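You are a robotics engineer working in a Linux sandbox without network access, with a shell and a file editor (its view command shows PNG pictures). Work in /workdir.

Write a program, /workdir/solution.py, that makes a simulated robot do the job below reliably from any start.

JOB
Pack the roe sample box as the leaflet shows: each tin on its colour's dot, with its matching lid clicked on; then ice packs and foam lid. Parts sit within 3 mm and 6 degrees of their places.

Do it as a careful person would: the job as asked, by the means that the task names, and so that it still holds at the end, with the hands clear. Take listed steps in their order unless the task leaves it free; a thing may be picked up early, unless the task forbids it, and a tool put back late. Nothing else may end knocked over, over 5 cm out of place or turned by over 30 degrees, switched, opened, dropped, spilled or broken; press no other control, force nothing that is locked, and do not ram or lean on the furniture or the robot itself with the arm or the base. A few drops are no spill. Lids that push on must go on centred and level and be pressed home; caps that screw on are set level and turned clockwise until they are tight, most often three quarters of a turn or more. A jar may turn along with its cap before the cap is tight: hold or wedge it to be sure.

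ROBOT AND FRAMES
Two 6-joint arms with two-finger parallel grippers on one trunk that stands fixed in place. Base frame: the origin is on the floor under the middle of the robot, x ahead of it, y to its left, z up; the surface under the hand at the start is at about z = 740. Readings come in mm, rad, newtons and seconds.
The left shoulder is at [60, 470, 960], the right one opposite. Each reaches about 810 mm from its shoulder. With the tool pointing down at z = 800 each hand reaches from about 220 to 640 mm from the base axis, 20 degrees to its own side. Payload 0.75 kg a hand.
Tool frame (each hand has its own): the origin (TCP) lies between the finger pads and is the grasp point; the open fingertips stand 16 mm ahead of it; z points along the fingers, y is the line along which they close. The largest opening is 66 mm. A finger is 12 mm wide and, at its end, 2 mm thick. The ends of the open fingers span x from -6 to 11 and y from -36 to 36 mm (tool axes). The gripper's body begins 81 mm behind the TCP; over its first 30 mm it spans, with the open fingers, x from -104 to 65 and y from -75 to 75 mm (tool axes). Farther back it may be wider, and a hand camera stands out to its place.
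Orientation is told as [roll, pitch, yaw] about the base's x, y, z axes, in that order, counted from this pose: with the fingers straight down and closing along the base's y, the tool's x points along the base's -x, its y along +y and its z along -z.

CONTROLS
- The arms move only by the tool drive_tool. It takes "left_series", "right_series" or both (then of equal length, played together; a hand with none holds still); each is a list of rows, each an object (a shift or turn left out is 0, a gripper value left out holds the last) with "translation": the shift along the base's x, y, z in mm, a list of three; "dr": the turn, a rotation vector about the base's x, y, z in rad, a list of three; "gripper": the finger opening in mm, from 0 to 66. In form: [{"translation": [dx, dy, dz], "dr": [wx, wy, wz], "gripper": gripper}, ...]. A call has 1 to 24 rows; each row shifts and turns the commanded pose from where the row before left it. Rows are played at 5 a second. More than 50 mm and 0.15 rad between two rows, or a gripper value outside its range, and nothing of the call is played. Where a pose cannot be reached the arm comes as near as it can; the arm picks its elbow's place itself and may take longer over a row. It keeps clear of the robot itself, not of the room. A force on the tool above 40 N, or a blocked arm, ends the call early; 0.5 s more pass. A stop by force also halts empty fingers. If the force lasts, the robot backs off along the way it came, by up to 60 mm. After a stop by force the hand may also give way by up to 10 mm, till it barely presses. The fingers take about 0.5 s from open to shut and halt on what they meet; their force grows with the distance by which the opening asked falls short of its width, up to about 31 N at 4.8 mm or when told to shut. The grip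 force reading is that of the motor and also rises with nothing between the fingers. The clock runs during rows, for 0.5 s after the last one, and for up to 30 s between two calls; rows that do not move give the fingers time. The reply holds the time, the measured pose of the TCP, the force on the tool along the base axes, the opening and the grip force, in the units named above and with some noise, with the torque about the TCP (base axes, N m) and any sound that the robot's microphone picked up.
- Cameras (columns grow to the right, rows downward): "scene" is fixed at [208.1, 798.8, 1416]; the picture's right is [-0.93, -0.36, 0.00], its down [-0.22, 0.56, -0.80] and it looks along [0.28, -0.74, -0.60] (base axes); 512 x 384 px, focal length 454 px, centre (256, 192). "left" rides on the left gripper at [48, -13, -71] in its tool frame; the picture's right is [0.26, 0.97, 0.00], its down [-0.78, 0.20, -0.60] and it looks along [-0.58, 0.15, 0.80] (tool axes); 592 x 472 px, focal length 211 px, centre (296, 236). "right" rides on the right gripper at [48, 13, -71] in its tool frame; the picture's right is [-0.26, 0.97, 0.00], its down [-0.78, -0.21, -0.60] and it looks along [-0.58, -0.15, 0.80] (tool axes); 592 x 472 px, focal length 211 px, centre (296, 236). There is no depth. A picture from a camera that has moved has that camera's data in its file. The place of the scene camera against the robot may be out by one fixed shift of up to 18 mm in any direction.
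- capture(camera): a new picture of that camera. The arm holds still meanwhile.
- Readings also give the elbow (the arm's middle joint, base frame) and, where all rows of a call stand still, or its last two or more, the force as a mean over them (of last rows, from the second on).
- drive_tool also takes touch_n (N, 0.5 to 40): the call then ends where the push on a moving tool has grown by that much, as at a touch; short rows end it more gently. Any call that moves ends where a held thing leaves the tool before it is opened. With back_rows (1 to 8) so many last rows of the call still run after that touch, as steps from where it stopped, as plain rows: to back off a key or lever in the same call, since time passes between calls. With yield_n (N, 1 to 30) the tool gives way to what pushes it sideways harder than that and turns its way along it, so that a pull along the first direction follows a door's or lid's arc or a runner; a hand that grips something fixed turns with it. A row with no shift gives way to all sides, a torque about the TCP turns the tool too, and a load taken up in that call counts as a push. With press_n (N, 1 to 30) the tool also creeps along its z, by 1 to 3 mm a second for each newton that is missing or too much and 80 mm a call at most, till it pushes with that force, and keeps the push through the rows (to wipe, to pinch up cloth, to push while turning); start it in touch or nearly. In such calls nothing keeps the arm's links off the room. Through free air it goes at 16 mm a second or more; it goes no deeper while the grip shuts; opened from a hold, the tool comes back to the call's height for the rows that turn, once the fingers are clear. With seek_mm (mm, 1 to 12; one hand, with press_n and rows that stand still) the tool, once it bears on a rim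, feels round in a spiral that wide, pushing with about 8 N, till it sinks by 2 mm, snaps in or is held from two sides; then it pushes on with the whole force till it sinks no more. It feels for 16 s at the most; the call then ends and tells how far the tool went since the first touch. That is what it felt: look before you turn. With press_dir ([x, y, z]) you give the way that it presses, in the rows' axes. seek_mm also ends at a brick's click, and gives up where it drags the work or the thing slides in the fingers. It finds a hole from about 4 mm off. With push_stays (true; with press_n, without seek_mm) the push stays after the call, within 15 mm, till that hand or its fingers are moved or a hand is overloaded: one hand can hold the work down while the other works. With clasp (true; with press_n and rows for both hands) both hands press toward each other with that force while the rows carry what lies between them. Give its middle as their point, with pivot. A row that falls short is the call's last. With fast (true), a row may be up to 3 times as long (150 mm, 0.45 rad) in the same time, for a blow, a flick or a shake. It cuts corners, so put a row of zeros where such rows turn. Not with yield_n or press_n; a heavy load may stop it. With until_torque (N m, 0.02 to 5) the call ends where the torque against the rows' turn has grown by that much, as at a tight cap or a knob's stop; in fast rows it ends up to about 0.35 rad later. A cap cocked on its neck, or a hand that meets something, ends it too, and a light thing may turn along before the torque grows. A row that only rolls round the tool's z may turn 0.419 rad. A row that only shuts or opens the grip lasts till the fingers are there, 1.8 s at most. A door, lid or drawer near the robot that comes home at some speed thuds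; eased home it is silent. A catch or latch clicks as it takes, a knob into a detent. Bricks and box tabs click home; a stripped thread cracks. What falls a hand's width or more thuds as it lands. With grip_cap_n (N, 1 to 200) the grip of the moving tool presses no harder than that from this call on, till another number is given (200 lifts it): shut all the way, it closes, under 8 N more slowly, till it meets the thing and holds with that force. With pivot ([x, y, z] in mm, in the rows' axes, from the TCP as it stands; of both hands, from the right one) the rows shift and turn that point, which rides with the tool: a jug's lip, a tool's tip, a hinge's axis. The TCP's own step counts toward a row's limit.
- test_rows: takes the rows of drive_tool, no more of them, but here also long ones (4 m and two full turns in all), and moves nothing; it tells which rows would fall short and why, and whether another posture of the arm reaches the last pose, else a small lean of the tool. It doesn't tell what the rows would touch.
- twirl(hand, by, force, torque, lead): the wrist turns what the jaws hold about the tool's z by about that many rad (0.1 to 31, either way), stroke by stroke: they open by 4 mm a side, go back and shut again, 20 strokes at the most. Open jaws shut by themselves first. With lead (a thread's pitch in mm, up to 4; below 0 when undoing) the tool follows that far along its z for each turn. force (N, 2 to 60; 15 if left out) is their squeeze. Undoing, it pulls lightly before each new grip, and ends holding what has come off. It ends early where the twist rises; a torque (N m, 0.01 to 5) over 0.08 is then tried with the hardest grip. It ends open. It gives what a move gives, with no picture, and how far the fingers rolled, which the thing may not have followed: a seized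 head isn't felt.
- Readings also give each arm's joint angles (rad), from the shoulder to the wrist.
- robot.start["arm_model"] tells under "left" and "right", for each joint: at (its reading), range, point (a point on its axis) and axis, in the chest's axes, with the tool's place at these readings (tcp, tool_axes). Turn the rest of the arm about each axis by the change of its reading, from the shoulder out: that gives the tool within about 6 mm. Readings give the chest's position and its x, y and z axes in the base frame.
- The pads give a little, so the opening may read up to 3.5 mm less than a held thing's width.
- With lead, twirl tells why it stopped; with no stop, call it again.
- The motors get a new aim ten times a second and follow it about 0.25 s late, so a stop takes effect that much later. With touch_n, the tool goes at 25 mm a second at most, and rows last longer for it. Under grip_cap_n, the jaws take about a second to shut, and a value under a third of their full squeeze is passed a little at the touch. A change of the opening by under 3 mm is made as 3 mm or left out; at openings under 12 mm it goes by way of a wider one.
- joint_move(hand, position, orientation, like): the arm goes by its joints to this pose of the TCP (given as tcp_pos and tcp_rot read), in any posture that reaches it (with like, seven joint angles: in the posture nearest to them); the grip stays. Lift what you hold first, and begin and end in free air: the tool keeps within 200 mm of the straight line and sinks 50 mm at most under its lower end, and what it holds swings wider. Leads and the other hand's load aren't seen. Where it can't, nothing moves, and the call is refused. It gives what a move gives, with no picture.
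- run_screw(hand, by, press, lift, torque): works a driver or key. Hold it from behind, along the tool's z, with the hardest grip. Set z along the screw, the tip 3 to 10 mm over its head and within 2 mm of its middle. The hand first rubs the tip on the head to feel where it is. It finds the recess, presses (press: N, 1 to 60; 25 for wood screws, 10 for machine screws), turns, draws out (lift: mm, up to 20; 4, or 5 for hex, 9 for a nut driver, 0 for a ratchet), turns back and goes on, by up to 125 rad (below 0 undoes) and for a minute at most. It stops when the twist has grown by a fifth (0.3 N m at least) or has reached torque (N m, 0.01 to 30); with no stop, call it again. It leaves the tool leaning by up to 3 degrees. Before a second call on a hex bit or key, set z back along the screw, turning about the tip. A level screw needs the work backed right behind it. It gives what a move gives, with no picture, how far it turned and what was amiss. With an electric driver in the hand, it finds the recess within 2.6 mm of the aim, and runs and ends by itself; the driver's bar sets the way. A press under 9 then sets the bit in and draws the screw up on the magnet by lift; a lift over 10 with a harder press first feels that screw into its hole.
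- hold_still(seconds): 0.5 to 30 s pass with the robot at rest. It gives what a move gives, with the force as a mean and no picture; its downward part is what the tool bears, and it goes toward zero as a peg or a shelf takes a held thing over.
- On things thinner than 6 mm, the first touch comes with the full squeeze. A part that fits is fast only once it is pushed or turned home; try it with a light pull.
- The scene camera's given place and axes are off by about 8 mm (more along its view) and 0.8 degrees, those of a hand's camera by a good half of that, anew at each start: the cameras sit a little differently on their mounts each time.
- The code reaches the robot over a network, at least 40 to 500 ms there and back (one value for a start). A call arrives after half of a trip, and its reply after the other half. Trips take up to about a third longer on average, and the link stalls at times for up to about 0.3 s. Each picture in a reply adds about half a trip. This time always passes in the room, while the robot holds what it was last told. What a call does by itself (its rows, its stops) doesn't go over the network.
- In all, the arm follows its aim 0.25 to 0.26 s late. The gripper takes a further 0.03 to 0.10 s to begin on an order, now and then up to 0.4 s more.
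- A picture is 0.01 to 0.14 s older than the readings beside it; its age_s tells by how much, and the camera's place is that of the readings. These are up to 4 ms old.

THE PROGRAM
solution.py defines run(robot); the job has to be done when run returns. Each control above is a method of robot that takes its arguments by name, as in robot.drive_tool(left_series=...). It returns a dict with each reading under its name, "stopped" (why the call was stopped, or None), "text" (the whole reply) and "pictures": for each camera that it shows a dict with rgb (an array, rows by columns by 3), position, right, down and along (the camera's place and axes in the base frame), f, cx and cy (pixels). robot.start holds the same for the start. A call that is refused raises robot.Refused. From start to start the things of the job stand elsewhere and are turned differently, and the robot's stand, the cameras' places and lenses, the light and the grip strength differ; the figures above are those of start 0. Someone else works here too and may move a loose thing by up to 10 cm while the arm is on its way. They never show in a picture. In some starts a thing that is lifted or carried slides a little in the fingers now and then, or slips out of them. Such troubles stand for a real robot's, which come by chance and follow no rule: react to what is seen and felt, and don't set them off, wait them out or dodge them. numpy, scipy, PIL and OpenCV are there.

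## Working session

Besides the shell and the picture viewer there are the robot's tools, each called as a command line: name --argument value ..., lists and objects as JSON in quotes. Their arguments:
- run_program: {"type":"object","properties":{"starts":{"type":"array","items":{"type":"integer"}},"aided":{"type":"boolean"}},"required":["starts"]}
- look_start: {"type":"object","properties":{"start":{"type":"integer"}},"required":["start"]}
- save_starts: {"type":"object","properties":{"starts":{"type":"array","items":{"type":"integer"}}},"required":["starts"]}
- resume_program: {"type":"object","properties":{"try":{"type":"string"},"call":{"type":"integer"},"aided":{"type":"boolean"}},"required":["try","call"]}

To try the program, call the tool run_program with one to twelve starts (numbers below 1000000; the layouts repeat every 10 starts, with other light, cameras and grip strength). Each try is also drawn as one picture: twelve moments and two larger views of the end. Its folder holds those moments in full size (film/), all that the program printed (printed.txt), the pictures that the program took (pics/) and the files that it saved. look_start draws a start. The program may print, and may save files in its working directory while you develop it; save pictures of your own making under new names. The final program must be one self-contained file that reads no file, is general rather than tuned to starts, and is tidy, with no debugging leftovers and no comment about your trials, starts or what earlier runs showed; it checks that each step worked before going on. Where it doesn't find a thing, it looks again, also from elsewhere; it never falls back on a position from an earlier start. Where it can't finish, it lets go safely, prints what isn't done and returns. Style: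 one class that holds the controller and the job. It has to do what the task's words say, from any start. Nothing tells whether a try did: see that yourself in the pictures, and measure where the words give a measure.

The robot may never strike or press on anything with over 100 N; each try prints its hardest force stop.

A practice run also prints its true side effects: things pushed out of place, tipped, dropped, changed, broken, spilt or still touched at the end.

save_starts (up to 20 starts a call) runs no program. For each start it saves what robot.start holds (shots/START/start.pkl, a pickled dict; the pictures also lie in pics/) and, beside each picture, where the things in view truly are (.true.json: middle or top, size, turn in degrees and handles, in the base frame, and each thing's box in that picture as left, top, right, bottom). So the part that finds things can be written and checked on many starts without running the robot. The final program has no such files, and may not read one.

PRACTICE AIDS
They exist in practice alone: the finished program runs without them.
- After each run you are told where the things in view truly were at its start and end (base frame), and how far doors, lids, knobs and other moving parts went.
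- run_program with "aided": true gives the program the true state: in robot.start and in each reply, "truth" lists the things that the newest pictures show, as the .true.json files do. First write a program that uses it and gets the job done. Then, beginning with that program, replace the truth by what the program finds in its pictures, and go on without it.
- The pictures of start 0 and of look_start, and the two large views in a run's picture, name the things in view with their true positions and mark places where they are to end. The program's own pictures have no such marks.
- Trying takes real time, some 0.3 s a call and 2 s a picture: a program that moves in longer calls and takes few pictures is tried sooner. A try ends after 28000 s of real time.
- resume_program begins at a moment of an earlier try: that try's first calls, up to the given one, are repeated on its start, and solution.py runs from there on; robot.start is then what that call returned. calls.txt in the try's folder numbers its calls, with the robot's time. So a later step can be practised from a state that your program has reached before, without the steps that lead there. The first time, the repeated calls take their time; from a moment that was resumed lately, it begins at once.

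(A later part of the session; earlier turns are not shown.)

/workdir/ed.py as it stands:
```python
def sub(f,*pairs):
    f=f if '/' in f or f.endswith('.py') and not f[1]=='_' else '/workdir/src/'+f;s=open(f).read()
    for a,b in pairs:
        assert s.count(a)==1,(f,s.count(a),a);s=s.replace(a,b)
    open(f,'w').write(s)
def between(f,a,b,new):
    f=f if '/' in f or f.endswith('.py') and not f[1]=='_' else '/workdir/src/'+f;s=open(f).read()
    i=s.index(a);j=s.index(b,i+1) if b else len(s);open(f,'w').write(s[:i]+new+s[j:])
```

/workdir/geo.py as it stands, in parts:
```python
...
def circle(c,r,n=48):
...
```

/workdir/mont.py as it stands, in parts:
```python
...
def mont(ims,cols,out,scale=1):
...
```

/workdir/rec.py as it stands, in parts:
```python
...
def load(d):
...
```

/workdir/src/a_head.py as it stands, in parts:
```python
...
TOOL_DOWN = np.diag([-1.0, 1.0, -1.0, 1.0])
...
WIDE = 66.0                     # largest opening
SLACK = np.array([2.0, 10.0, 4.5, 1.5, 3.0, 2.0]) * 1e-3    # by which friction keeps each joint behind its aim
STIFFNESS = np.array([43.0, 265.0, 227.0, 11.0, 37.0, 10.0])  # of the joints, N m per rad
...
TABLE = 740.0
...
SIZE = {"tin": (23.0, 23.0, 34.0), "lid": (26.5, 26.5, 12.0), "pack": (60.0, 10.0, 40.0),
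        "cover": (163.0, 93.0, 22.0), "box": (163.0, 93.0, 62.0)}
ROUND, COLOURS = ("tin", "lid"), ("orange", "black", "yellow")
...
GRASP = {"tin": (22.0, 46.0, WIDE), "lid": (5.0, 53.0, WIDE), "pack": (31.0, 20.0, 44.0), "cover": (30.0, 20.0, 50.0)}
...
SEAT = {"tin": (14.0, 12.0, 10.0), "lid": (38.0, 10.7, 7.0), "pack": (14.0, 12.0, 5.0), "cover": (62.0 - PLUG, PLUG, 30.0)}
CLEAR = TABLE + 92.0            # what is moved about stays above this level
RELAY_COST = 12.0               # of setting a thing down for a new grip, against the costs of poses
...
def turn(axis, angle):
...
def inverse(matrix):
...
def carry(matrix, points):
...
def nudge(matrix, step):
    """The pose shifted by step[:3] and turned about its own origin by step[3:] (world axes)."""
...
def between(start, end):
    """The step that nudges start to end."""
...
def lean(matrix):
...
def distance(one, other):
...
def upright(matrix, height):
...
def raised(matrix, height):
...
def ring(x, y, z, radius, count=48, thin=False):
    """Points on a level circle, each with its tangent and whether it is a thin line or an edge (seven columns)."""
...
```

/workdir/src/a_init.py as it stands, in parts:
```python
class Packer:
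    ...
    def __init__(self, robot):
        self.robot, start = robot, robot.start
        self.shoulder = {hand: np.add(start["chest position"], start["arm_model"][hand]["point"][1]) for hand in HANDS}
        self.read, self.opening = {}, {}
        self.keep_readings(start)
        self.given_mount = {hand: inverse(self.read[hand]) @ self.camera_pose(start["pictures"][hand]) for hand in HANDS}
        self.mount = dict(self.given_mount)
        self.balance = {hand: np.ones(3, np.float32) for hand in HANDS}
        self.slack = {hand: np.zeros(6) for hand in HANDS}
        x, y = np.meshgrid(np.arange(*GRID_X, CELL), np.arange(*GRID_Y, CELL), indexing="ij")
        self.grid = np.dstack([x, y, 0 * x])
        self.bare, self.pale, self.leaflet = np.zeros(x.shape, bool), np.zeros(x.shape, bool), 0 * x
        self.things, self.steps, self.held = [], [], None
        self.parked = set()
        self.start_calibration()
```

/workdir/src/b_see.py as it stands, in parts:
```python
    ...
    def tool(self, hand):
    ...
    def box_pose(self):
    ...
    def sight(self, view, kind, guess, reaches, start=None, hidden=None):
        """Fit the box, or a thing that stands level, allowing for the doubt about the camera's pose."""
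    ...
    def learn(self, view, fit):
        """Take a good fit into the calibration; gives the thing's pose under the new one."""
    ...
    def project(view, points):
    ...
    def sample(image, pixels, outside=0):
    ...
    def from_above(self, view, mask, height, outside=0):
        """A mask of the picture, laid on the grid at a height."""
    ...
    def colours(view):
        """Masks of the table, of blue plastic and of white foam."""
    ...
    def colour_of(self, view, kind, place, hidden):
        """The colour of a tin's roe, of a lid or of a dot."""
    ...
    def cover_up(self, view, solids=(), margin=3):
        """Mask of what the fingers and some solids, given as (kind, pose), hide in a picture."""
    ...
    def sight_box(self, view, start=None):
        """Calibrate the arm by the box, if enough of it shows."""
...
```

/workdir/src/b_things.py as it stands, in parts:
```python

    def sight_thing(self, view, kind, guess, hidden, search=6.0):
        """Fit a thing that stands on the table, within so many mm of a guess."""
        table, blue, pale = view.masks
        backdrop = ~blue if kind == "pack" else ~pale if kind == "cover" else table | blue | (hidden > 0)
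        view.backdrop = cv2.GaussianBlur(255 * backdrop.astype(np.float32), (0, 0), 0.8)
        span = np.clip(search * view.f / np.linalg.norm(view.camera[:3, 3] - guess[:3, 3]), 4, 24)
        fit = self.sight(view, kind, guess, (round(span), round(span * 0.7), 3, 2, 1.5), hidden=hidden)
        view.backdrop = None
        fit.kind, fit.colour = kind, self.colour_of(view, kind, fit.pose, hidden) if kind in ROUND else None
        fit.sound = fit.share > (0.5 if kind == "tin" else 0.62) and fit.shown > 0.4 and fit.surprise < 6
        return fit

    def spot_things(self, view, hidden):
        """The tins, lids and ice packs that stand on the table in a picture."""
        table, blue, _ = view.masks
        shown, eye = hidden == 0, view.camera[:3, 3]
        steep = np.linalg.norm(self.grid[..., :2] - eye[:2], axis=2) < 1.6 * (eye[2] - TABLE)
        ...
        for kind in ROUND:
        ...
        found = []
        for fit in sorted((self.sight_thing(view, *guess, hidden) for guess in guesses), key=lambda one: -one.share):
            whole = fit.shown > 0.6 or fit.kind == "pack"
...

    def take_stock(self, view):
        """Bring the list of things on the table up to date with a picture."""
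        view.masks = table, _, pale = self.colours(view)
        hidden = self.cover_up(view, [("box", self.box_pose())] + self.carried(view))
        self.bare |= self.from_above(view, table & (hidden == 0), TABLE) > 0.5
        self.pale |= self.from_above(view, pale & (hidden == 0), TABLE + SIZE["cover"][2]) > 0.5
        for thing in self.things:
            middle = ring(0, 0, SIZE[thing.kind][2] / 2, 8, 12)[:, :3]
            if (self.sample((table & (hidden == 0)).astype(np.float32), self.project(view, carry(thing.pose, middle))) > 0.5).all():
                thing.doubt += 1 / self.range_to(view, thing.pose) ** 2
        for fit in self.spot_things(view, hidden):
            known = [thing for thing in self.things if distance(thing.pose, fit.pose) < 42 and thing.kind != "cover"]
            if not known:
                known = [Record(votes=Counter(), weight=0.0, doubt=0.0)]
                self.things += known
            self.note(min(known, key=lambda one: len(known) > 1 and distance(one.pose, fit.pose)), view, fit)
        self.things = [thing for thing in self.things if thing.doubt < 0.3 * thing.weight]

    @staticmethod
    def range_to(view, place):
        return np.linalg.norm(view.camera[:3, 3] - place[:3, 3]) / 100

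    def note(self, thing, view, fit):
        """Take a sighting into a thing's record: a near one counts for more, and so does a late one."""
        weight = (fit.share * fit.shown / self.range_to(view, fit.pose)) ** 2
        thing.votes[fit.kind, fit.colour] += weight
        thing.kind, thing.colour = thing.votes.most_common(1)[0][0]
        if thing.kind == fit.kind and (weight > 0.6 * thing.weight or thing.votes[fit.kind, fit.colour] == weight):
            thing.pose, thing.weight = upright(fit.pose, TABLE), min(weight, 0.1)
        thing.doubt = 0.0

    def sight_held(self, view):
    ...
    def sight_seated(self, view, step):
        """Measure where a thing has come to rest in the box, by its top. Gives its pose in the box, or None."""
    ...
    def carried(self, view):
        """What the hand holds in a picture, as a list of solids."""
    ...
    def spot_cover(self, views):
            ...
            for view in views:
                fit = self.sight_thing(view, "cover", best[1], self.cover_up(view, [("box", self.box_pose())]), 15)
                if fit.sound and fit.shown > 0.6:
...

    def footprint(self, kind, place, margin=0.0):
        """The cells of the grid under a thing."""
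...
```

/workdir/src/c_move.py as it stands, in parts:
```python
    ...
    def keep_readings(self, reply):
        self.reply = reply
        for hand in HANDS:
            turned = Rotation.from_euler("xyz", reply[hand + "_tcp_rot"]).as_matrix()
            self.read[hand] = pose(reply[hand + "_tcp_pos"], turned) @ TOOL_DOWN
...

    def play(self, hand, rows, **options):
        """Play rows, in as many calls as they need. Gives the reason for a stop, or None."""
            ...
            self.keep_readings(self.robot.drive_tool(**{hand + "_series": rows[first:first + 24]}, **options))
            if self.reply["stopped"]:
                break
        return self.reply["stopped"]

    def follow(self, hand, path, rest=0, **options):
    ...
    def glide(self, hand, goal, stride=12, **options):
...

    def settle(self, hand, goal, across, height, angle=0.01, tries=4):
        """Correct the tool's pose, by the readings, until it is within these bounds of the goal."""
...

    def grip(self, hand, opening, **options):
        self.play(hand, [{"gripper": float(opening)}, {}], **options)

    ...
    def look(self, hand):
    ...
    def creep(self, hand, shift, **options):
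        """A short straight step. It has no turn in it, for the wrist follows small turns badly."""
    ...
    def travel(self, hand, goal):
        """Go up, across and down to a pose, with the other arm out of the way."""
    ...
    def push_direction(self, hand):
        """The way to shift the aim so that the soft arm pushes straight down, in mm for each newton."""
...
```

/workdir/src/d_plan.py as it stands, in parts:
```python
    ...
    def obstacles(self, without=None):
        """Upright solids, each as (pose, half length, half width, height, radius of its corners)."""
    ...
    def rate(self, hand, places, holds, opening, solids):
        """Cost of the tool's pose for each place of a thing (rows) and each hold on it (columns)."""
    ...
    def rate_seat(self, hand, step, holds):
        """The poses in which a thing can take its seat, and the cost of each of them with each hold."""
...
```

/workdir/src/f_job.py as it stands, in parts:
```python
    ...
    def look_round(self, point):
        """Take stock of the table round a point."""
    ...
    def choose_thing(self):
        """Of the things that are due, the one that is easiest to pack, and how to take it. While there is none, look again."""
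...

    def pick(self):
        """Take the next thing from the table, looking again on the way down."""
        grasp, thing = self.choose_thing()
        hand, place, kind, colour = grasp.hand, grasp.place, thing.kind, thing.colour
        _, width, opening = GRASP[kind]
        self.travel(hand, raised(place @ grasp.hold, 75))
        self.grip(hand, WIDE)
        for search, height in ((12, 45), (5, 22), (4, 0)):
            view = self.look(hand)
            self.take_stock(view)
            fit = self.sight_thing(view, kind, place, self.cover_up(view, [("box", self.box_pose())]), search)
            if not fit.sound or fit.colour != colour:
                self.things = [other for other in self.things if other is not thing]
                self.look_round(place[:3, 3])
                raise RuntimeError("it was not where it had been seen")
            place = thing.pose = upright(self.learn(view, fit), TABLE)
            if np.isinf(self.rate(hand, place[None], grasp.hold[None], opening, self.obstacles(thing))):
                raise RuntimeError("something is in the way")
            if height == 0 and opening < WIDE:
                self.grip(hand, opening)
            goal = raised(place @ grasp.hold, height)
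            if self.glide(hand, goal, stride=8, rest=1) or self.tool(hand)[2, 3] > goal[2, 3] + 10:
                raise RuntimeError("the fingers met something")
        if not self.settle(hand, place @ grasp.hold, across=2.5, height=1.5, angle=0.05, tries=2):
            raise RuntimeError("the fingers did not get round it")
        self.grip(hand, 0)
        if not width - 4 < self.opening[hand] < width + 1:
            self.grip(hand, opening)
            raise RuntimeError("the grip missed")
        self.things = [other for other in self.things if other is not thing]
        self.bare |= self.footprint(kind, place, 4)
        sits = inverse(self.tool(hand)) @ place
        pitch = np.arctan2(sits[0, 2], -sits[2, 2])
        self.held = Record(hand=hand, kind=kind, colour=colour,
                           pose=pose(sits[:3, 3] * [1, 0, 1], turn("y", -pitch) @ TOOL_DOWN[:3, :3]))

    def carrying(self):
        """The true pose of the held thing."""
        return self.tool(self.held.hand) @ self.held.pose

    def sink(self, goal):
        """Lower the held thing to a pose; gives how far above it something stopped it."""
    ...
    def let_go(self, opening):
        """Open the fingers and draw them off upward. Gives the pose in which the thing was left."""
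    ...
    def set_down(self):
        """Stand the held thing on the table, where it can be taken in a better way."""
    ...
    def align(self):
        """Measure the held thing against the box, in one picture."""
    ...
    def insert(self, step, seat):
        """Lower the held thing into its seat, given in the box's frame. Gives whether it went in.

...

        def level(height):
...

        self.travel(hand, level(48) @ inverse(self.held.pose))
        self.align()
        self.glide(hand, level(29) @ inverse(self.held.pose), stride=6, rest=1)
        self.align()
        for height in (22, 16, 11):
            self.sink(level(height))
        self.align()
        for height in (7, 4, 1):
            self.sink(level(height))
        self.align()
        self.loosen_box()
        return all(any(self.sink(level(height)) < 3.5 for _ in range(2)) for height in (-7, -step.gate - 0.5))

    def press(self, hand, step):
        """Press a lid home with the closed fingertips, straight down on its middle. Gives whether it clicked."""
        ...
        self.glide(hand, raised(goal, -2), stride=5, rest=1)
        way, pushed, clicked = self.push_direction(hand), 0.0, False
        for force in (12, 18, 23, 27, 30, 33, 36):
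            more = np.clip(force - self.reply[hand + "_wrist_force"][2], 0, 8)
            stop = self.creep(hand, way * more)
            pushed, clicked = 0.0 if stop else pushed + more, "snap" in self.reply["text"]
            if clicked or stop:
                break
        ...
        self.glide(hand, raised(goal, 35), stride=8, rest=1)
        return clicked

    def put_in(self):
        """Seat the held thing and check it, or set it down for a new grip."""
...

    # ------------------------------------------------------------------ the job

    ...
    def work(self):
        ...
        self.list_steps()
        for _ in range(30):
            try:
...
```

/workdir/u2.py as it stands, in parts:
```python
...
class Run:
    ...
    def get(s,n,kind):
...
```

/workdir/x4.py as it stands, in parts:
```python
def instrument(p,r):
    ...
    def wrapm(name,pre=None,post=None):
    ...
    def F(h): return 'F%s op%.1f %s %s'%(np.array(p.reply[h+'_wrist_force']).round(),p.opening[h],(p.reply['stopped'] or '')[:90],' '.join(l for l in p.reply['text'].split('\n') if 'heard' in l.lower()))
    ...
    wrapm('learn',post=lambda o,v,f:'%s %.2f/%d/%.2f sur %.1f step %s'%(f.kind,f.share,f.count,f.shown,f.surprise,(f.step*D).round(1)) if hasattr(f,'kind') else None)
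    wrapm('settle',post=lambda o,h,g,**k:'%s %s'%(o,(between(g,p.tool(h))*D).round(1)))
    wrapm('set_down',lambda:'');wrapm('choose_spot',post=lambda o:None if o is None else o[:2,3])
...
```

resume_program --try "012_start8" --call 371 --aided true

```text
start 8: the program ran to its end; ended at 560 s after 3 calls; force stops 0; side effects: rb tin4 is still touched; picture: runs/014_start8/film.png
truly, at the start (base frame, mm): orange roe tin middle [649.0, 222.0, 757.0], turned 165.0 degrees; orange roe tin middle [421.0, 380.0, 757.0], turned -79.0 degrees; black roe tin middle [771.0, 311.0, 757.0], turned 139.0 degrees; black roe tin middle [516.0, 198.0, 757.0], turned -163.0 degrees; yellow roe tin middle [676.0, 299.0, 757.0], turned 73.0 degrees; yellow roe tin middle [373.0, 301.0, 757.0], turned -89.0 degrees; small ice pack middle [274.0, -95.0, 760.0], turned 88.0 degrees; small ice pack middle [367.0, -79.0, 760.0], turned 93.0 degrees; foam box lid middle [526.0, -467.0, 762.0], turned -84.0 degrees; orange tin lid middle [343.0, 142.0, 746.0], turned 123.0 degrees; orange tin lid middle [511.0, 116.0, 746.0], turned -59.0 degrees; black tin lid middle [295.0, 397.0, 746.0], turned 80.0 degrees; black tin lid middle [291.0, 31.0, 746.0], turned 47.0 degrees; yellow tin lid middle [294.0, 226.0, 746.0], turned -83.0 degrees; yellow tin lid middle [560.0, 276.0, 746.0], turned 179.0 degrees; foam sample box middle [495.0, -100.0, 771.0], turned -90.0 degrees
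truly, at the end (base frame, mm): orange roe tin middle [529.0, -32.0, 771.0], turned 135.0 degrees; orange roe tin middle [459.0, -32.0, 771.0], turned -138.0 degrees; black roe tin middle [771.0, 311.0, 757.0], turned 139.0 degrees; black roe tin middle [528.0, -103.0, 771.0], turned -179.0 degrees; yellow roe tin middle [459.0, -172.0, 773.0], turned 161.0 degrees; yellow roe tin middle [528.0, -172.0, 771.0], turned 176.0 degrees; small ice pack middle [274.0, -95.0, 760.0], turned 88.0 degrees; small ice pack middle [367.0, -79.0, 760.0], turned 93.0 degrees; foam box lid middle [526.0, -467.0, 762.0], turned -84.0 degrees; orange tin lid middle [343.0, 142.0, 746.0], turned 123.0 degrees; orange tin lid middle [511.0, 116.0, 746.0], turned -59.0 degrees; black tin lid middle [295.0, 397.0, 746.0], turned 80.0 degrees; black tin lid middle [291.0, 31.0, 746.0], turned 47.0 degrees; yellow tin lid middle [294.0, 226.0, 746.0], turned -83.0 degrees; foam sample box middle [493.0, -102.0, 771.0], turned -90.0 degrees; leaflet middle [779.0, -192.0, 873.0], turned -97.0 degrees
(array([-36., -68.,  11.]), [495.0, -102.0, 771.0], {'name': 'yellow roe tin', 'centre': [459.0, -170.0, 782.0], 'size': [46.0, 46.0, 34.0], 'yaw': 162.0, 'tilt': 2, 'foot_top_z': [764.0, 800.0]}) [473.8, -177.8, 809.0] [-20.0, -9.6, 10.5]
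['time: 559.9', 'right_tcp_pos: [473.6, -180.6, 799.4]', 'right_tcp_rot: [-0.038, -0.812, 2.65]', 'right_wrist_force: [-6.8, -1.3, 0.9]', 'right_mean force: [-1.25, -0.95, 9.0]', 'right_ft_torque: [-0.06, -0.33, -0.17]', 'right_opening: 44.5', 'right_grip_force: 33.3', 'right_joint angles: [0.379, 1.119, 0.0, 0.794, 0.628, 1.752, -2.307]', 'right_elbow: [335.0, -360.1, 1037.0]', "right joints allow a turn about the tool's z of: [5.236, -0.698]", 'the right tool went since the first touch: [-0.1, -3.0, -9.7]', 'stopped in row 3 (right hand): it sank and bears again, or is held from two sides; the commanded pose is now the measured one']
(array([-34., -70.,   2.]), [493.0, -102.0, 771.0])
```

```bash
cd /workdir && cat > /tmp/e.py <<'E'
from ed import *
sub('a_head.py',("SLACK = np.array([2.0, 10.0, 4.5, 1.5, 3.0, 2.0])","SLACK = np.array([2.0, 11.0, 6.5, 1.5, 3.0, 2.0])"))
between('b_things.py','    def sight_thing(','    def spot_things(','''    def prepare(self, view):
        """Sort a picture's pixels: by colour, and by what the hand and the box hide."""
        view.masks = self.colours(view)
        view.hidden = self.cover_up(view, self.carried(view))
        view.boxed = self.cover_up(view, self.carried(view) + [("box", self.box_pose())])

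    def sight_standing(self, view, kind, guess, search):
        """Fit a thing that stands on the table, within so many mm of a guess."""
        table, blue, pale = view.masks
        backdrop = ~blue if kind == "pack" else ~pale if kind == "cover" else table | blue | (view.boxed > 0)
        view.backdrop = cv2.GaussianBlur(255 * backdrop.astype(np.float32), (0, 0), 0.8)
        span = np.clip(search / self.range_to(view, guess) * view.f / 100, 4, 24)
        rough = self.sight(view, kind, guess, (round(span), round(span * 0.7), 3), hidden=view.boxed).pose
        view.backdrop = None
        eye, middle = carry(inverse(self.box_pose()), [view.camera[:3, 3], guess[:3, 3]])[:, :2]
        before_box = (np.minimum(abs(middle), eye * np.sign(middle)) > SIZE["box"][:2]).any()
        hidden = view.hidden if before_box else view.boxed
        fit = max((self.sight(view, kind, guess, reaches, start, hidden)
                   for start, reaches in ((rough, (2, 1.5)), (rough, (5, 3, 2, 1.5)), (guess, (4, 2, 1.5)))),
                  key=lambda one: one.count * (one.surprise < 6))
        fit.kind, fit.colour = kind, self.colour_of(view, kind, fit.pose, hidden) if kind in ROUND else None
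        fit.sound = fit.share > (0.5 if kind == "tin" else 0.62) and fit.shown > 0.4 and fit.surprise < 6
        return fit

    def sight_thing(self, view, kind, guess, search=6.0):
        """The same, but what is taken for a tin may turn out to be a lid that stands farther off."""
        fits = [self.sight_standing(view, kind, guess, search)]
        if kind == "tin":
            ray = carry(fits[0].pose, [0, 0, SIZE["tin"][2]]) - view.camera[:3, 3]
            shift = ray * (SIZE["lid"][2] - SIZE["tin"][2]) / ray[2]
            fits.append(self.sight_standing(view, "lid", upright(pose(shift) @ fits[0].pose, TABLE), search))
        return max(fits, key=lambda one: one.sound * one.share)

''')
sub('b_things.py',("def spot_things(self, view, hidden):","def spot_things(self, view):"),
("shown, eye = hidden == 0, view.camera[:3, 3]","shown, eye = view.boxed == 0, view.camera[:3, 3]"),
("self.sight_thing(view, *guess, hidden)","self.sight_thing(view, *guess)"),
('self.sight_thing(view, "cover", best[1], self.cover_up(view, [("box", self.box_pose())]), 15)','self.sight_thing(view, "cover", best[1], 15)'))
between('b_things.py','    def take_stock(','    @staticmethod\n    def range_to','''    def take_stock(self, view):
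        """Bring the list of things on the table up to date with a picture."""
        self.prepare(view)
        table, _, pale = (mask & (view.boxed == 0) for mask in view.masks)
        self.bare |= self.from_above(view, table, TABLE) > 0.5
        self.pale |= self.from_above(view, pale, TABLE + SIZE["cover"][2]) > 0.5
        for thing in self.things:
            middle = ring(0, 0, SIZE[thing.kind][2] / 2, 8, 12)[:, :3]
            if (self.sample(table.astype(np.float32), self.project(view, carry(thing.pose, middle))) > 0.5).all():
                thing.doubt += 1 / self.range_to(view, thing.pose) ** 2
        for fit in self.spot_things(view):
            self.enter(view, fit)
        self.things = [thing for thing in self.things if thing.doubt < 0.3 * thing.weight]

    def enter(self, view, fit):
        """Add a sighting to the list. Records that stand on the same spot are one thing."""
        same = [thing for thing in self.things if thing.kind != "cover"
                and distance(thing.pose, fit.pose) < (42 if (thing.kind in ROUND) == (fit.kind in ROUND) else 28)]
        if not same:
            same = [Record(votes=Counter(), weight=0.0, doubt=0.0)]
            self.things += same
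        thing, *others = sorted(same, key=lambda one: -one.weight)
        for other in others:
            thing.votes += other.votes
            self.forget(other)
        self.note(thing, view, fit)

    def forget(self, thing):
        self.things = [other for other in self.things if other is not thing]

''')
sub('b_things.py',("weight = (fit.share * fit.shown / self.range_to(view, fit.pose)) ** 2","weight = 2 * fit.share ** 4 * (fit.shown / self.range_to(view, fit.pose)) ** 2"))
between('c_move.py','    def settle(','    def grip(','''    def lower(self, hand, goal):
        """Bring the fingers over a pose and then down to it, by the readings. Gives whether they got there."""
        for _ in range(12):
            miss = between(self.tool(hand), goal)[:3]
            aside = np.hypot(*miss[:2])
            if aside < 2.8 and miss[2] > -1.5:
                return True
            down = 0 if aside > 4 else np.clip(miss[2], -10, 0)
            if self.push(hand) > 16 or self.creep(hand, [*miss[:2], down]):
                break
        return False

    def push(self, hand):
        """How hard the tool bears down, the joints' friction included."""
        return self.reply[hand + "_wrist_force"][2]

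''')
sub('c_move.py',('''        self.reply = reply
''','''        self.reply = reply
        self.snaps += "snap" in reply["text"]
'''),('''            if self.reply["stopped"]:
                break
''','''            if self.reply["stopped"]:
                self.slack[hand] = np.zeros(6)
                break
'''))
sub('a_init.py',("self.read, self.opening = {}, {}","self.read, self.opening, self.snaps = {}, {}, 0"))
between('f_job.py','    def pick(self):','    def carrying(','''    def pick(self):
        """Take the next thing from the table, looking again on the way down."""
        grasp, thing = self.choose_thing()
        hand, place, kind, colour = grasp.hand, grasp.place, thing.kind, thing.colour
        if kind == "cover":
            self.inspect(hand, grasp.hold)
        self.travel(hand, raised(place @ grasp.hold, 75))
        self.grip(hand, WIDE)
        for search, height in ((12, 45), (5, 22), (4, None)):
            view = self.look(hand)
            self.take_stock(view)
            fit = self.sight_thing(view, kind, place, search)
            if not fit.sound or (fit.kind, fit.colour) != (kind, colour):
                self.forget(thing)
                self.enter(view, fit) if fit.sound else self.look_round(place[:3, 3])
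                raise RuntimeError("it was not where it had been seen")
            place = thing.pose = upright(self.learn(view, fit), TABLE)
            if np.isinf(self.rate(hand, place[None], grasp.hold[None], GRASP[kind][2], self.obstacles(thing))):
                raise RuntimeError("something is in the way")
            if height and self.glide(hand, raised(place @ grasp.hold, height), stride=8, rest=1):
                raise RuntimeError("the fingers met something")
        self.take(hand, thing, grasp.hold, GRASP[kind][2])
        self.forget(thing)
        self.bare |= self.footprint(kind, place, 4)

    def take(self, hand, thing, hold, opening):
        """Go down round a thing from just above it, and shut the fingers on it."""
        if abs(self.opening[hand] - opening) > 2:
            self.grip(hand, opening)
        if not self.lower(hand, thing.pose @ hold):
            raise RuntimeError("the fingers did not get round it")
        self.grip(hand, 0)
        if not -4 < self.opening[hand] - GRASP[thing.kind][1] < 1:
            self.grip(hand, opening)
            raise RuntimeError("the grip missed")
        sits = inverse(self.tool(hand)) @ thing.pose
        pitch = np.arctan2(sits[0, 2], -sits[2, 2])
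        self.held = Record(hand=hand, kind=thing.kind, colour=thing.colour, tries=0,
                           pose=pose(sits[:3, 3] * [1, 0, 1], turn("y", -pitch) @ TOOL_DOWN[:3, :3]))

''')
sub('f_job.py',('''        self.align()
        for height in (22, 16, 11):''','''        self.align()
        for _ in range(3):
            askew = between(self.carrying(), level(0))[3:]
            if np.hypot(*askew[:2]) < 0.025 and (step.kind in ROUND or abs(askew[2]) < 0.005):
                break
            self.glide(hand, level(29) @ inverse(self.held.pose), stride=6, rest=1)
            self.align()
        for height in (22, 16, 11):'''),
('''        return all(any(self.sink(level(height)) < 3.5 for _ in range(2)) for height in (-7, -step.gate - 0.5))
''','''        if not any(self.sink(level(-7)) < 3.5 for _ in range(2)):
            self.play(hand, [{}] * 3, press_n=6, seek_mm=4, press_dir=[0, 0, -1])
        if self.carrying()[2, 3] > level(-3.5)[2, 3]:
            return False
        return any(self.sink(raised(upright(self.carrying(), level(0)[2, 3]), -step.gate - 0.5)) < 3.5 for _ in range(3))
'''),
('''way, pushed, clicked = self.push_direction(hand), 0.0, False''','''way, pushed, snaps = self.push_direction(hand), 0.0, self.snaps'''),
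('''force - self.reply[hand + "_wrist_force"][2]''','force - self.push(hand)'),
('''            pushed, clicked = 0.0 if stop else pushed + more, "snap" in self.reply["text"]
            if clicked or stop:''','''            pushed = 0.0 if stop else pushed + more
            if stop or self.snaps > snaps:'''),
('''        return clicked
''','''        return self.snaps > snaps
'''))
between('f_job.py','    def put_in(self):','    # ------------------------------------------------------------------ the job','''    def check_seat(self, hand, step):
        """See how a thing that was let go has come to rest in the box. Gives whether it sits well."""
        for rise in (0, 25, 25):
            if rise:
                self.glide(hand, raised(self.tool(hand), rise), rest=1)
            view = self.look(hand)
            self.sight_box(view)
            found = self.sight_seated(view, step)
            if found is not None:
                step.found = found
                return distance(found, step.seat) < 3 and found[2, 3] < step.seat[2, 3] + 5 and lean(found) < 0.1
        raise LookupError("it does not show in its seat")

    def put_in(self):
        """Seat the held thing and check it, or set it down for a new grip."""
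        held, ways = self.held, []
        for step in self.due():
            if step.colour == held.colour:
                places, costs = self.rate_seat(held.hand, step, inverse(held.pose)[None])
                ways.append((costs.min(), step, places[costs.argmin()]))
        cost, step, place = min(ways, key=lambda way: way[0])
        if cost > RELAY_COST + 3 or held.tries == len(RETRY_SHIFTS):
            return self.set_down()
        seat, snaps = inverse(self.box_pose()) @ place @ pose([*RETRY_SHIFTS[held.tries], 0]), self.snaps
        held.tries += 1
        if not self.insert(step, seat):
            raise RuntimeError("it did not go in")
        opening = GRASP[step.kind][1] + step.let_go
        self.let_go(opening)
        step.found = step.seat
        for _ in range(3):
            if not self.check_seat(held.hand, step):
                break
            if step.kind != "lid" or self.snaps > snaps or self.press(held.hand, step):
                step.found = step.seat
                return
        held.pose, hold = upright(self.box_pose() @ pose(step.found[:3, 3], seat[:3, :3]), TABLE + step.found[2, 3]), inverse(held.pose)
        step.found = None
        self.take(held.hand, held, hold, opening)
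        raise RuntimeError("it did not sit well")

    def inspect(self, hand, hold):
        """A last look into the box, from where the hand will bring the foam lid, which hides the box from it."""
        places, costs = self.rate_seat(hand, self.steps[-1], hold[None])
        if np.isfinite(costs.min()):
            for height in (70, 30):
                self.travel(hand, raised(places[costs.argmin()] @ hold, height))
                self.sight_box(self.look(hand))

''')
sub('a_head.py',("CLEAR = TABLE + 92.0 ","RETRY_SHIFTS = [(0, 0), (-1.5, 0), (1.5, 0)]   # of the aim at a seat; along the camera's view, where sight is least sure\nCLEAR = TABLE + 92.0 "))
sub('f_job.py',("for _ in range(30):","for _ in range(60):"))
sub('x4.py',("""    wrapm('settle',post=lambda o,h,g,**k:'%s %s'%(o,(between(g,p.tool(h))*D).round(1)))""","""    wrapm('lower',post=lambda o,h,g,**k:'%s %s %s'%(o,(between(g,p.tool(h))*D).round(1),F(h)))"""))
E
python3 /tmp/e.py && python3 build.py dev.py x4.py && cat t5.py | head -40; grep -n "rounding\|'cover'\|foam box lid" -r shots/0/*.json | head -3; python3 - <<'E'
import json,glob
for f in glob.glob('/workdir/shots/0/*.true.json')+glob.glob('/workdir/shots/0/pics/*.true.json'):
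    T=json.load(open(f));T=T['things'] if isinstance(T,dict) else T
    print([t for t in T if 'foam' in t['name']]);break
E
```

```text
import pickle,sys,glob,numpy as np,build,cv2,time
exec(build.source())
from truth import truth
from mont import mont
np.set_printoptions(suppress=True,linewidth=200,precision=2)
def state(d):
    p=Packer.__new__(Packer);vars(p).update(pickle.load(open(glob.glob('/workdir/runs/%s*'%d)[0]+'/state.pkl','rb')));return p
def report(p,n):
    T=truth(n%20);tb=[t for t in T if 'sample' in t['name']][0];G=pose(tb['centre'][:2]+[740],turn('z',-np.pi/2))@inverse(p.box_pose());s='';used=[]
    for th in p.things:
        c=(G@th.pose)[:3,3];m=min(T,key=lambda t:np.hypot(*(c[:2]-t['centre'][:2])));e=np.hypot(*(c[:2]-m['centre'][:2]))
        nm={'tin':'%s roe tin'%th.colour,'lid':'%s tin lid'%th.colour,'pack':'small ice pack','cover':'foam box lid'}[th.kind]
        if nm!=m['name'] or e>25: s+=' [BAD %s %s w%.3f near %s %.0f]'%(nm,c[:2].round(),th.weight,m['name'],e)
        else: used.append(m);s+=' %s%.0f'%(th.kind[0],e)+('/%.0f'%np.degrees(wrap(heading(G@th.pose)-np.radians(m['yaw']),np.pi)) if th.kind not in ROUND else '')
    print(n,len(p.things),s,'MISSING',[(t['name'],t['centre'][:2]) for t in T if t not in used and t is not tb])
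def themap(p):
    im=np.ascontiguousarray(np.dstack([p.bare*120,p.pale*120,(p.leaflet>0)*(80+p.leaflet*.6)]).astype(np.uint8))
    for t in p.things: im[p.footprint(t.kind,t.pose)]={'tin':(0,255,255),'lid':(255,0,255),'pack':(255,255,0),'cover':(255,255,255)}[t.kind]
    im[p.footprint('box',p.box_pose())]=(200,200,200)
    return im[::-1,::-1]
if __name__=='__main__':
    ims=[]
    for n in (3,4,5,8):
        p=state('009_start%d'%n);report(p,n);ims.append(themap(p));print(p.dots,p.box_pose()[:3,3])
    mont(ims,2,'v/a.png',1)
[{'name': 'foam box lid', 'centre': [526.0, -493.0, 762.0], 'size': [326.0, 186.0, 44.0], 'yaw': -19.0, 'tilt': 0, 'foot_top_z': [740.0, 784.0], 'box': [250, 82, 362, 134]}, {'name': 'foam sample box', 'centre': [495.0, -100.0, 771.0], 'size': [326.0, 186.0, 62.0], 'yaw': -90.0, 'tilt': 0, 'foot_top_z': [740.0, 802.0], 'box': [218, 124, 326, 223]}]grep: shots/0/*.json: No such file or directory
```

```bash
cd /workdir && export OMP_NUM_THREADS=1 && cat > u6.py <<'E'
from u2 import *
import re
for d in sys.argv[1:]:
    R=Run(d);p=R.p;p.spread=p.spread*0.003;L=open('runs/%s/log.txt'%d).read().split('\n');out=[];t0=time.time();k=0
    for i,l in enumerate(L):
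        m=re.match(r'(\d+)\s+look_round',l) or re.match(r'(\d+)\s+learn tin 0.5',l)
        if not m: continue
        n=int(m[1]);F=[f for f in R.fits if f[0]==n and f[1]!='box'][-1]
        p.box_found=[f for f in R.fits if f[0]<n and f[1]=='box' and f[3]['share']>.7][-1][3]['pose']
        v,_=R.get(n,F[1]);p.prepare(v);g=nudge(F[3]['pose'],-F[3]['step'])
        f=p.sight_thing(v,F[1],g,12);k+=1
        if k<14: out.append('%d %s>%s %s %.2f>%.2f/%.2f %s'%(n,F[1],f.kind,f.colour,F[3]['share'],f.share,f.shown,(f.pose-g)[:3,3].round()))
    print(d,'; '.join(out),(time.time()-t0)/max(k,1))
    del R
E
python3 u6.py 012_start4 012_start7 012_start8
```

```text
012_start4 143 tin>tin orange 0.59>0.77/1.00 [ 0.  0. -1.]; 193 tin>tin black 0.44>0.70/1.00 [-3. -0. -1.]; 202 tin>tin black 0.47>0.70/1.00 [-1.  1. -2.]; 213 tin>tin black 0.50>0.78/1.00 [-1.  0. -1.]; 222 tin>tin black 0.47>0.77/1.00 [-2. -0. -1.]; 231 tin>tin black 0.46>0.74/1.00 [ 2. -2. -2.]; 240 tin>tin black 0.45>0.70/1.00 [-1. -0. -1.]; 249 tin>tin black 0.50>0.79/1.00 [ 2. -1. -1.]; 260 tin>tin black 0.46>0.85/1.00 [-1. -0.  0.]; 269 tin>tin black 0.46>0.68/1.00 [-1.  0. -1.]; 278 tin>tin black 0.55>0.77/1.00 [ 3. -2. -2.]; 280 tin>tin black 0.44>0.73/1.00 [-1.  0. -1.]; 291 tin>tin black 0.45>0.82/1.00 [-1.  0.  0.] 0.04463739828629927
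012_start7 135 tin>tin black 0.58>0.84/0.86 [-2. -4. -1.]; 139 tin>tin black 0.67>0.80/1.00 [ 0. -1. -1.]; 152 tin>tin black 0.68>0.81/1.00 [ 0. -1. -0.]; 165 tin>tin black 0.75>0.81/1.00 [ 0. -0.  0.]; 176 tin>tin black 0.52>0.80/1.00 [ 0. -0. -0.]; 178 tin>tin black 0.73>0.82/1.00 [ 1. -1.  0.]; 191 tin>tin black 0.73>0.81/1.00 [ 1. -0. -0.]; 204 tin>tin black 0.75>0.81/1.00 [ 1. -1.  0.]; 217 tin>tin black 0.73>0.81/1.00 [ 0. -1. -0.]; 230 tin>tin black 0.67>0.79/1.00 [ 0. -1.  0.]; 243 tin>tin black 0.71>0.81/1.00 [ 0. -1. -0.]; 256 tin>tin black 0.69>0.81/1.00 [ 0. -0.  0.]; 269 tin>tin black 0.73>0.79/1.00 [ 1. -0.  0.] 0.045026140828286446
012_start8 282 tin>lid yellow 0.59>0.98/1.00 [32. 13.  1.]; 286 tin>lid yellow 0.58>1.00/1.00 [15.  6.  0.]; 292 tin>lid yellow 0.51>0.98/1.00 [14.  6.  0.]; 294 tin>lid yellow 0.58>0.99/1.00 [13.  5. -0.]; 296 tin>lid yellow 0.58>0.97/1.00 [14.  6. -0.]; 302 tin>lid yellow 0.45>0.97/1.00 [15.  6.  1.] 0.04471162954966227
```

run_program --starts '[0,4,7]' --aided true

```text
start 0: the program ran to its end; ended at 7716 s after 3944 calls; force stops 0; side effects: none; picture: runs/015_start0/film.png
truly, at the start (base frame, mm): orange roe tin middle [610.0, 222.0, 757.0], turned -104.0 degrees; orange roe tin middle [347.0, -46.0, 757.0], turned 19.0 degrees; black roe tin middle [518.0, 229.0, 757.0], turned 9.0 degrees; black roe tin middle [571.0, 125.0, 757.0], turned -61.0 degrees; yellow roe tin middle [627.0, 322.0, 757.0], turned 77.0 degrees; yellow roe tin middle [294.0, 214.0, 757.0], turned -66.0 degrees; small ice pack middle [431.0, 148.0, 760.0], turned -162.0 degrees; small ice pack middle [316.0, -174.0, 760.0], turned -153.0 degrees; foam box lid middle [526.0, -493.0, 762.0], turned -19.0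 degrees; orange tin lid middle [480.0, 311.0, 746.0], turned 82.0 degrees; orange tin lid middle [640.0, 421.0, 746.0], turned 80.0 degrees; black tin lid middle [383.0, 262.0, 746.0], turned 75.0 degrees; black tin lid middle [265.0, -90.0, 746.0], turned -14.0 degrees; yellow tin lid middle [307.0, 79.0, 746.0], turned 115.0 degrees; yellow tin lid middle [400.0, 353.0, 746.0], turned -64.0 degrees; foam sample box middle [495.0, -100.0, 771.0], turned -90.0 degrees
truly, at the end (base frame, mm): black roe tin middle [459.0, -100.0, 771.0], turned -38.0 degrees; black roe tin middle [529.0, -100.0, 771.0], turned -76.0 degrees; yellow roe tin middle [459.0, -169.0, 771.0], turned 0.0 degrees; small ice pack middle [494.0, 23.0, 774.0], turned 180.0 degrees; small ice pack middle [493.0, -222.0, 774.0], turned -180.0 degrees; foam box lid middle [526.0, -493.0, 762.0], turned -19.0 degrees; orange tin lid middle [529.0, -30.0, 784.0], turned 173.0 degrees; orange tin lid middle [459.0, -30.0, 784.0], turned 65.0 degrees; black tin lid middle [530.0, -100.0, 785.0], turned 76.0 degrees; black tin lid middle [459.0, -100.0, 784.0], turned -103.0 degrees; yellow tin lid middle [459.0, -169.0, 784.0], turned -168.0 degrees
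3944 done 14

start 4: the program ran to its end; ended at 2977 s after 1479 calls; force stops 0; side effects: none; picture: runs/015_start4/film.png
truly, at the start (base frame, mm): orange roe tin middle [379.0, 84.0, 757.0], turned -77.0 degrees; orange roe tin middle [514.0, -76.0, 757.0], turned -81.0 degrees; black roe tin middle [590.0, 115.0, 757.0], turned -47.0 degrees; black roe tin middle [647.0, -255.0, 757.0], turned -20.0 degrees; yellow roe tin middle [281.0, 15.0, 757.0], turned 66.0 degrees; yellow roe tin middle [512.0, 206.0, 757.0], turned -132.0 degrees; small ice pack middle [337.0, -241.0, 760.0], turned -93.0 degrees; small ice pack middle [324.0, -401.0, 760.0], turned 39.0 degrees; foam box lid middle [386.0, -681.0, 762.0], turned -80.0 degrees; orange tin lid middle [360.0, 231.0, 746.0], turned 153.0 degrees; orange tin lid middle [276.0, -226.0, 746.0], turned -164.0 degrees; black tin lid middle [575.0, 18.0, 746.0], turned 25.0 degrees; black tin lid middle [291.0, -112.0, 746.0], turned 61.0 degrees; yellow tin lid middle [243.0, 112.0, 746.0], turned -52.0 degrees; yellow tin lid middle [383.0, -19.0, 746.0], turned 120.0 degrees; foam sample box middle [495.0, -300.0, 771.0], turned -90.0 degrees
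truly, at the end (base frame, mm): orange roe tin middle [461.0, -229.0, 771.0], turned -137.0 degrees; orange roe tin middle [531.0, -230.0, 771.0], turned -110.0 degrees; black roe tin middle [461.0, -300.0, 771.0], turned -107.0 degrees; yellow roe tin middle [461.0, -370.0, 771.0], turned 23.0 degrees; small ice pack middle [496.0, -177.0, 774.0], turned 180.0 degrees; small ice pack middle [497.0, -422.0, 774.0], turned 0.0 degrees; foam box lid middle [393.0, -682.0, 762.0], turned -80.0 degrees; orange tin lid middle [531.0, -230.0, 784.0], turned 80.0 degrees; orange tin lid middle [461.0, -229.0, 785.0], turned -151.0 degrees; black tin lid middle [531.0, -300.0, 784.0], turned -46.0 degrees; black tin lid middle [461.0, -300.0, 784.0], turned 29.0 degrees; yellow tin lid middle [461.0, -370.0, 785.0], turned -35.0 degrees; yellow tin lid middle [532.0, -370.0, 784.0], turned 74.0 degrees; foam sample box middle [497.0, -300.0, 771.0], turned -90.0 degrees
1479 done 14

start 7: the program ran to its end; ended at 6620 s after 4035 calls; force stops 0; side effects: none; picture: runs/015_start7/film.png
truly, at the start (base frame, mm): orange roe tin middle [537.0, 337.0, 757.0], turned -99.0 degrees; orange roe tin middle [578.0, 252.0, 757.0], turned 177.0 degrees; black roe tin middle [504.0, 166.0, 757.0], turned -141.0 degrees; black roe tin middle [678.0, 144.0, 757.0], turned -114.0 degrees; yellow roe tin middle [638.0, 327.0, 757.0], turned -164.0 degrees; yellow roe tin middle [424.0, 468.0, 757.0], turned -125.0 degrees; small ice pack middle [319.0, 120.0, 760.0], turned 176.0 degrees; small ice pack middle [320.0, -68.0, 760.0], turned 79.0 degrees; foam box lid middle [449.0, -442.0, 762.0], turned 123.0 degrees; orange tin lid middle [375.0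, 260.0, 746.0], turned 103.0 degrees; orange tin lid middle [425.0, 181.0, 746.0], turned -9.0 degrees; black tin lid middle [457.0, 338.0, 746.0], turned -83.0 degrees; black tin lid middle [287.0, 196.0, 746.0], turned -51.0 degrees; yellow tin lid middle [303.0, 374.0, 746.0], turned -180.0 degrees; yellow tin lid middle [575.0, 423.0, 746.0], turned 135.0 degrees; foam sample box middle [495.0, -50.0, 771.0], turned -90.0 degrees
truly, at the end (base frame, mm): black roe tin middle [533.0, -49.0, 771.0], turned -111.0 degrees; yellow roe tin middle [462.0, -118.0, 771.0], turned 90.0 degrees; yellow roe tin middle [532.0, -118.0, 771.0], turned 115.0 degrees; small ice pack middle [497.0, -171.0, 774.0], turned -1.0 degrees; foam box lid middle [449.0, -442.0, 762.0], turned 123.0 degrees; black tin lid middle [533.0, -49.0, 784.0], turned -24.0 degrees; yellow tin lid middle [532.0, -118.0, 784.0], turned 133.0 degrees; yellow tin lid middle [462.0, -118.0, 784.0], turned -16.0 degrees
4035 done 14
```

```bash
cd /workdir && cat > sm.py <<'E'
import sys,re,glob,collections
for d in sorted(sum((glob.glob('/workdir/runs/%s*'%a) for a in sys.argv[1:]),[])):
    L=open(d+'/log.txt').read().split('\n');out=[];cur=None
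    for l in L:
        w=l.split()
        if len(w)<2: continue
        if w[1]=='choose_thing': out.append('|%s %s%s%s%s'%(w[0],w[2][0].upper(),w[3][0] if w[3]!='None' else '',[x for x in w if x in('left','right')][0][0],w[-1]))
        elif w[1]=='recover': out.append('!'+'-'.join(l.split("'")[1].split()[-2:]))
        elif w[1]=='set_down' and 'RAISED' not in l: out.append('sd')
        elif w[1]=='play': out.append('seek' if 'sank' in l or 'felt' in l or 'feel' in l else '' if 'heard: snap' in l and 'stopped' not in l else 'PLAY('+l.split('op',1)[1][5:70].strip()+')')
        elif w[1]=='survey': out.append('SURVEY')
        elif w[1]=='press' and len(w)>2 and w[2]=='False': out.append('noclick')
        elif 'Error' in l and 'RAISED' not in l: out.append(l[:80])
    print(d[-11:],' '.join(x for x in out if x)[:int(1500)])
E
python3 sm.py 015
```

```text
/015_start0 SURVEY |77 Tor15 |107 Tol35 |137 Tyr45 seek |171 Tyl20 sd |192 Tyr0 |221 Tbl15 sd |241 Tbr5 |271 Tbl25 sd |292 Tbr20 |323 Lyr20 |360 Lbr10 |397 Lol30 |434 Lol40 |471 Lbl50 sd |491 Lbr20 |522 Lyl15 sd |543 Lyr5 |582 Pr0 |614 Pl25 |644 Cr15 !been-seen SURVEY |727 Cr15 !been-seen SURVEY |809 Cr15 !been-seen SURVEY |891 Cr15 !been-seen SURVEY |973 Cr15 !been-seen SURVEY |1055 Cr15 !been-seen SURVEY |1137 Cr15 !been-seen SURVEY |1219 Cr15 !been-seen SURVEY |1301 Cr15 !been-seen SURVEY |1383 Cr15 !been-seen SURVEY |1465 Cr15 !been-seen SURVEY |1547 Cr15 !been-seen SURVEY |1629 Cr15 !been-seen SURVEY |1711 Cr15 !been-seen SURVEY |1793 Cr15 !been-seen SURVEY |1875 Cr15 !been-seen SURVEY |1957 Cr15 !been-seen SURVEY |2039 Cr15 !been-seen SURVEY |2121 Cr15 !been-seen SURVEY |2203 Cr15 !been-seen SURVEY |2285 Cr15 !been-seen SURVEY |2367 Cr15 !been-seen SURVEY |2449 Cr15 !been-seen SURVEY |2531 Cr15 !been-seen SURVEY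 |2613 Cr15 !been-seen SURVEY |2695 Cr15 !been-seen SURVEY |2777 Cr15 !been-seen SURVEY |2859 Cr15 !been-seen SURVEY |2941 Cr15 !been-seen SURVEY |3023 Cr15 !been-seen SURVEY |3105 Cr15 !been-seen SURVEY |3187 Cr15 !been-seen SURVEY |3269 Cr15 !been-seen SURVEY |3351 Cr15 !been-seen SURVEY |3433 Cr15 !been-seen SURVEY |3515 Cr15 !been-seen SURVEY |3597 Cr15 !been-seen SURVEY |3679 Cr15 !been-seen SURVEY |3761 Cr15 !been-seen SURVEY |3843 Cr15 !been-seen SURVEY |3925 Cr15 !been-seen
/015_start4 SURVEY |79 Tyr5 !been-seen |91 Tyr0 |121 Tor15 |150 Tbr25 |178 Tor25 |206 Tyl15 sd |227 Tyr0 |257 Tbl25 sd |275 Tbr0 |306 Lbr0 |343 Lyr10 |379 Lor0 |408 Lyr30 |438 Lbr45 !sit-well |499 Lol15 sd |520 Lor5 |559 Pr0 |589 Pr5 |619 Cr5 !been-seen SURVEY |700 Cr5 !grip-missed |719 Cr5 !grip-missed |739 Cr5 !grip-missed |758 Cr5 !grip-missed |777 Cr5 !grip-missed |797 Cr5 !grip-missed |816 Cr5 !grip-missed |836 Cr5 !grip-missed |855 Cr5 !grip-missed |874 Cr5 !grip-missed |893 Cr5 !grip-missed |912 Cr5 !grip-missed |931 Cr5 !grip-missed |951 Cr5 !grip-missed |970 Cr5 !grip-missed |989 Cr5 !grip-missed |1008 Cr5 !grip-missed |1027 Cr5 !grip-missed |1046 Cr5 !grip-missed |1066 Cr5 !grip-missed |1086 Cr5 !grip-missed |1107 Cr5 !grip-missed |1127 Cr5 !grip-missed |1146 Cr5 !grip-missed |1165 Cr5 !grip-missed |1185 Cr5 !grip-missed |1204 Cr5 !grip-missed |1223 Cr5 !grip-missed |1242 Cr5 !grip-missed |1262 Cr5 !grip-missed |1281 Cr5 !grip-missed |1301 Cr5 !grip-missed |1321 Cr5 !grip-missed |1341 Cr5 !grip-missed |1360 Cr5 !grip-missed |1379 Cr5 !grip-missed |1399 Cr5 !grip-missed |1418 Cr5 !grip-missed |1438 Cr5 !grip-missed |1458 Cr5 !grip-missed
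/015_start7 SURVEY |77 Tol20 |106 Tol30 seek |136 Tbl40 |164 Tbl50 |192 Tyl20 sd |213 Tyr10 |242 Tyl15 sd |262 Tyr15 |292 Lol20 |329 Lol30 |364 Lbl40 |400 Lbl35 |436 Lyl15 sd |457 Lyr10 |495 Lyl15 sd |516 Lyr15 |554 Pr5 |585 Pl20 |618 Cr35 !been-seen SURVEY |702 Cr35 !been-seen SURVEY |785 Cr35 !been-seen SURVEY |867 Cr35 !been-seen SURVEY |950 Cr35 !been-seen SURVEY |1033 Cr35 !been-seen SURVEY |1116 Cr35 !been-seen SURVEY |1199 Cr35 !been-seen SURVEY |1281 Cr35 !been-seen SURVEY |1364 Cr35 !been-seen SURVEY |1447 Cr35 !been-seen SURVEY |1530 Cr35 !been-seen SURVEY |1612 Cr35 !been-seen SURVEY |1695 Cr35 !been-seen SURVEY |1778 Cr35 !been-seen SURVEY |1861 Cr35 !been-seen SURVEY |1943 Cr35 !been-seen SURVEY |2026 Cr35 !been-seen SURVEY |2109 Cr35 !been-seen SURVEY |2192 Cr35 !been-seen SURVEY |2275 Cr35 !been-seen SURVEY |2358 Cr35 !been-seen SURVEY |2441 Cr35 !been-seen SURVEY |2523 Cr35 !been-seen SURVEY |2606 Cr35 !been-seen SURVEY |2689 Cr35 !been-seen SURVEY |2772 Cr35 !been-seen SURVEY |2855 Cr35 !been-seen SURVEY |2938 Cr35 !been-seen SURVEY |3021 Cr35 !been-seen SURVEY |3104 Cr35 !been-seen SURVEY |3187 Cr35 !been-seen SURVEY |3270 Cr35 !been-seen SURVEY |3353 Cr35 !been-seen SURVEY |3436 Cr35 !been-seen SURVEY |3519 Cr35 !been-seen SURVEY |3602 Cr35 !been-seen SURVEY |3684 Cr35 !been-seen SURVEY |3767 Cr35 !been-seen SURVEY |3849 Cr35 !been-seen SURVEY |3932 Cr35 !been-seen SURVEY |4015 Cr35 !been-seen
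```

```bash
cd /workdir && export OMP_NUM_THREADS=1 && awk '$1>=644 && $1<=668' runs/015_start0/log.txt | cut -c1-170; awk '$1>=700 && $1<=720' runs/015_start4/log.txt | cut -c1-170; python3 - <<'E'
import pickle,os,glob
# cut the long records down
for d,N in (('015_start0',740),('015_start4',760),('015_start7',720)):
    p='/workdir/runs/%s/'%d
    f=open(p+'calls.pkl','rb');g=open(p+'c2.pkl','wb')
    for i in range(N): pickle.dump(pickle.load(f),g)
    g.close();os.replace(p+'c2.pkl',p+'calls.pkl')
    f=open(p+'fits.pkl','rb');g=open(p+'c2.pkl','wb')
    while True:
        e=pickle.load(f)
        if e[0]>=N: break
        pickle.dump(e,g)
    g.close();os.replace(p+'c2.pkl',p+'fits.pkl')
E
cat > u3.py <<'E'
from u2 import *
ims=[]
for d,lo,hi in (('015_start0',644,668),('015_start4',700,720),('015_start7',618,640)):
    R=Run(d);ns=sorted({f[0] for f in R.fits if f[1]=='cover' and lo<=f[0]<=hi})
    for n in (ns[:1] if d!='015_start4' else ns[::2]):
        v,o=R.get(n,'cover');im=np.ascontiguousarray(np.clip(v.rgb[...,::-1],0,255).astype(np.uint8))
        for p,k in zip(o.pixels,o.good): cv2.circle(im,tuple(p.round().astype(int).tolist()),1,(0,255,0) if k else (0,0,255),-1)
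        cv2.putText(im,'%s %d %.2f %.2f'%(d[-1],n,o.share,o.shown),(4,20),0,.7,(255,0,255),2);ims.append(im)
mont(ims,2,'v/a.png',1)
E
python3 u3.py
```

```text
644   sight_seated box 0.84/36 top 1.00/44 [-1.4 -0.7 -1.2 -0.4 -0.7  0.4] est-true [ 0.1  1.4 -1.2]
644 pick 
644   choose_thing cover None [ 524. -495.] right cost 1.9 tilt 15
653   learn cover 1.00/46/0.52 sur 0.6 step [ 1.4 -0.8 -0.6 -0.1 -0.1 -0.2]
655   learn cover 1.00/38/0.43 sur 0.3 step [ 0.4 -0.1 -0.1 -0.  -0.1 -0. ]
657 look_round [ 525.69 -496.05  740.  ]
663 pick RAISED RuntimeError('it was not where it had been seen')
663 recover RuntimeError('it was not where it had been seen')
663 pick 
663 survey (1.0,)
700   choose_thing cover None [ 385. -681.] right cost 1.3 tilt 5
709   learn cover 1.00/47/0.53 sur 0.2 step [ 0.6  0.2  0.1 -0.   0.1 -0. ]
711   learn cover 1.00/42/0.48 sur 0.3 step [ 0.3 -0.3 -0.1  0.   0.1 -0. ]
713   learn cover 1.00/38/0.43 sur 0.2 step [ 0.1 -0.  -0.2  0.   0.  -0. ]
717   lower True [-0.6 -0.7 -0.1 -0.2 -0.2 -0.3] F[ 3. -2.  5.] op49.9  
719 pick RAISED RuntimeError('the grip missed')
719 recover RuntimeError('the grip missed')
719 pick 
719   choose_thing cover None [ 386. -681.] right cost 1.3 tilt 5
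```

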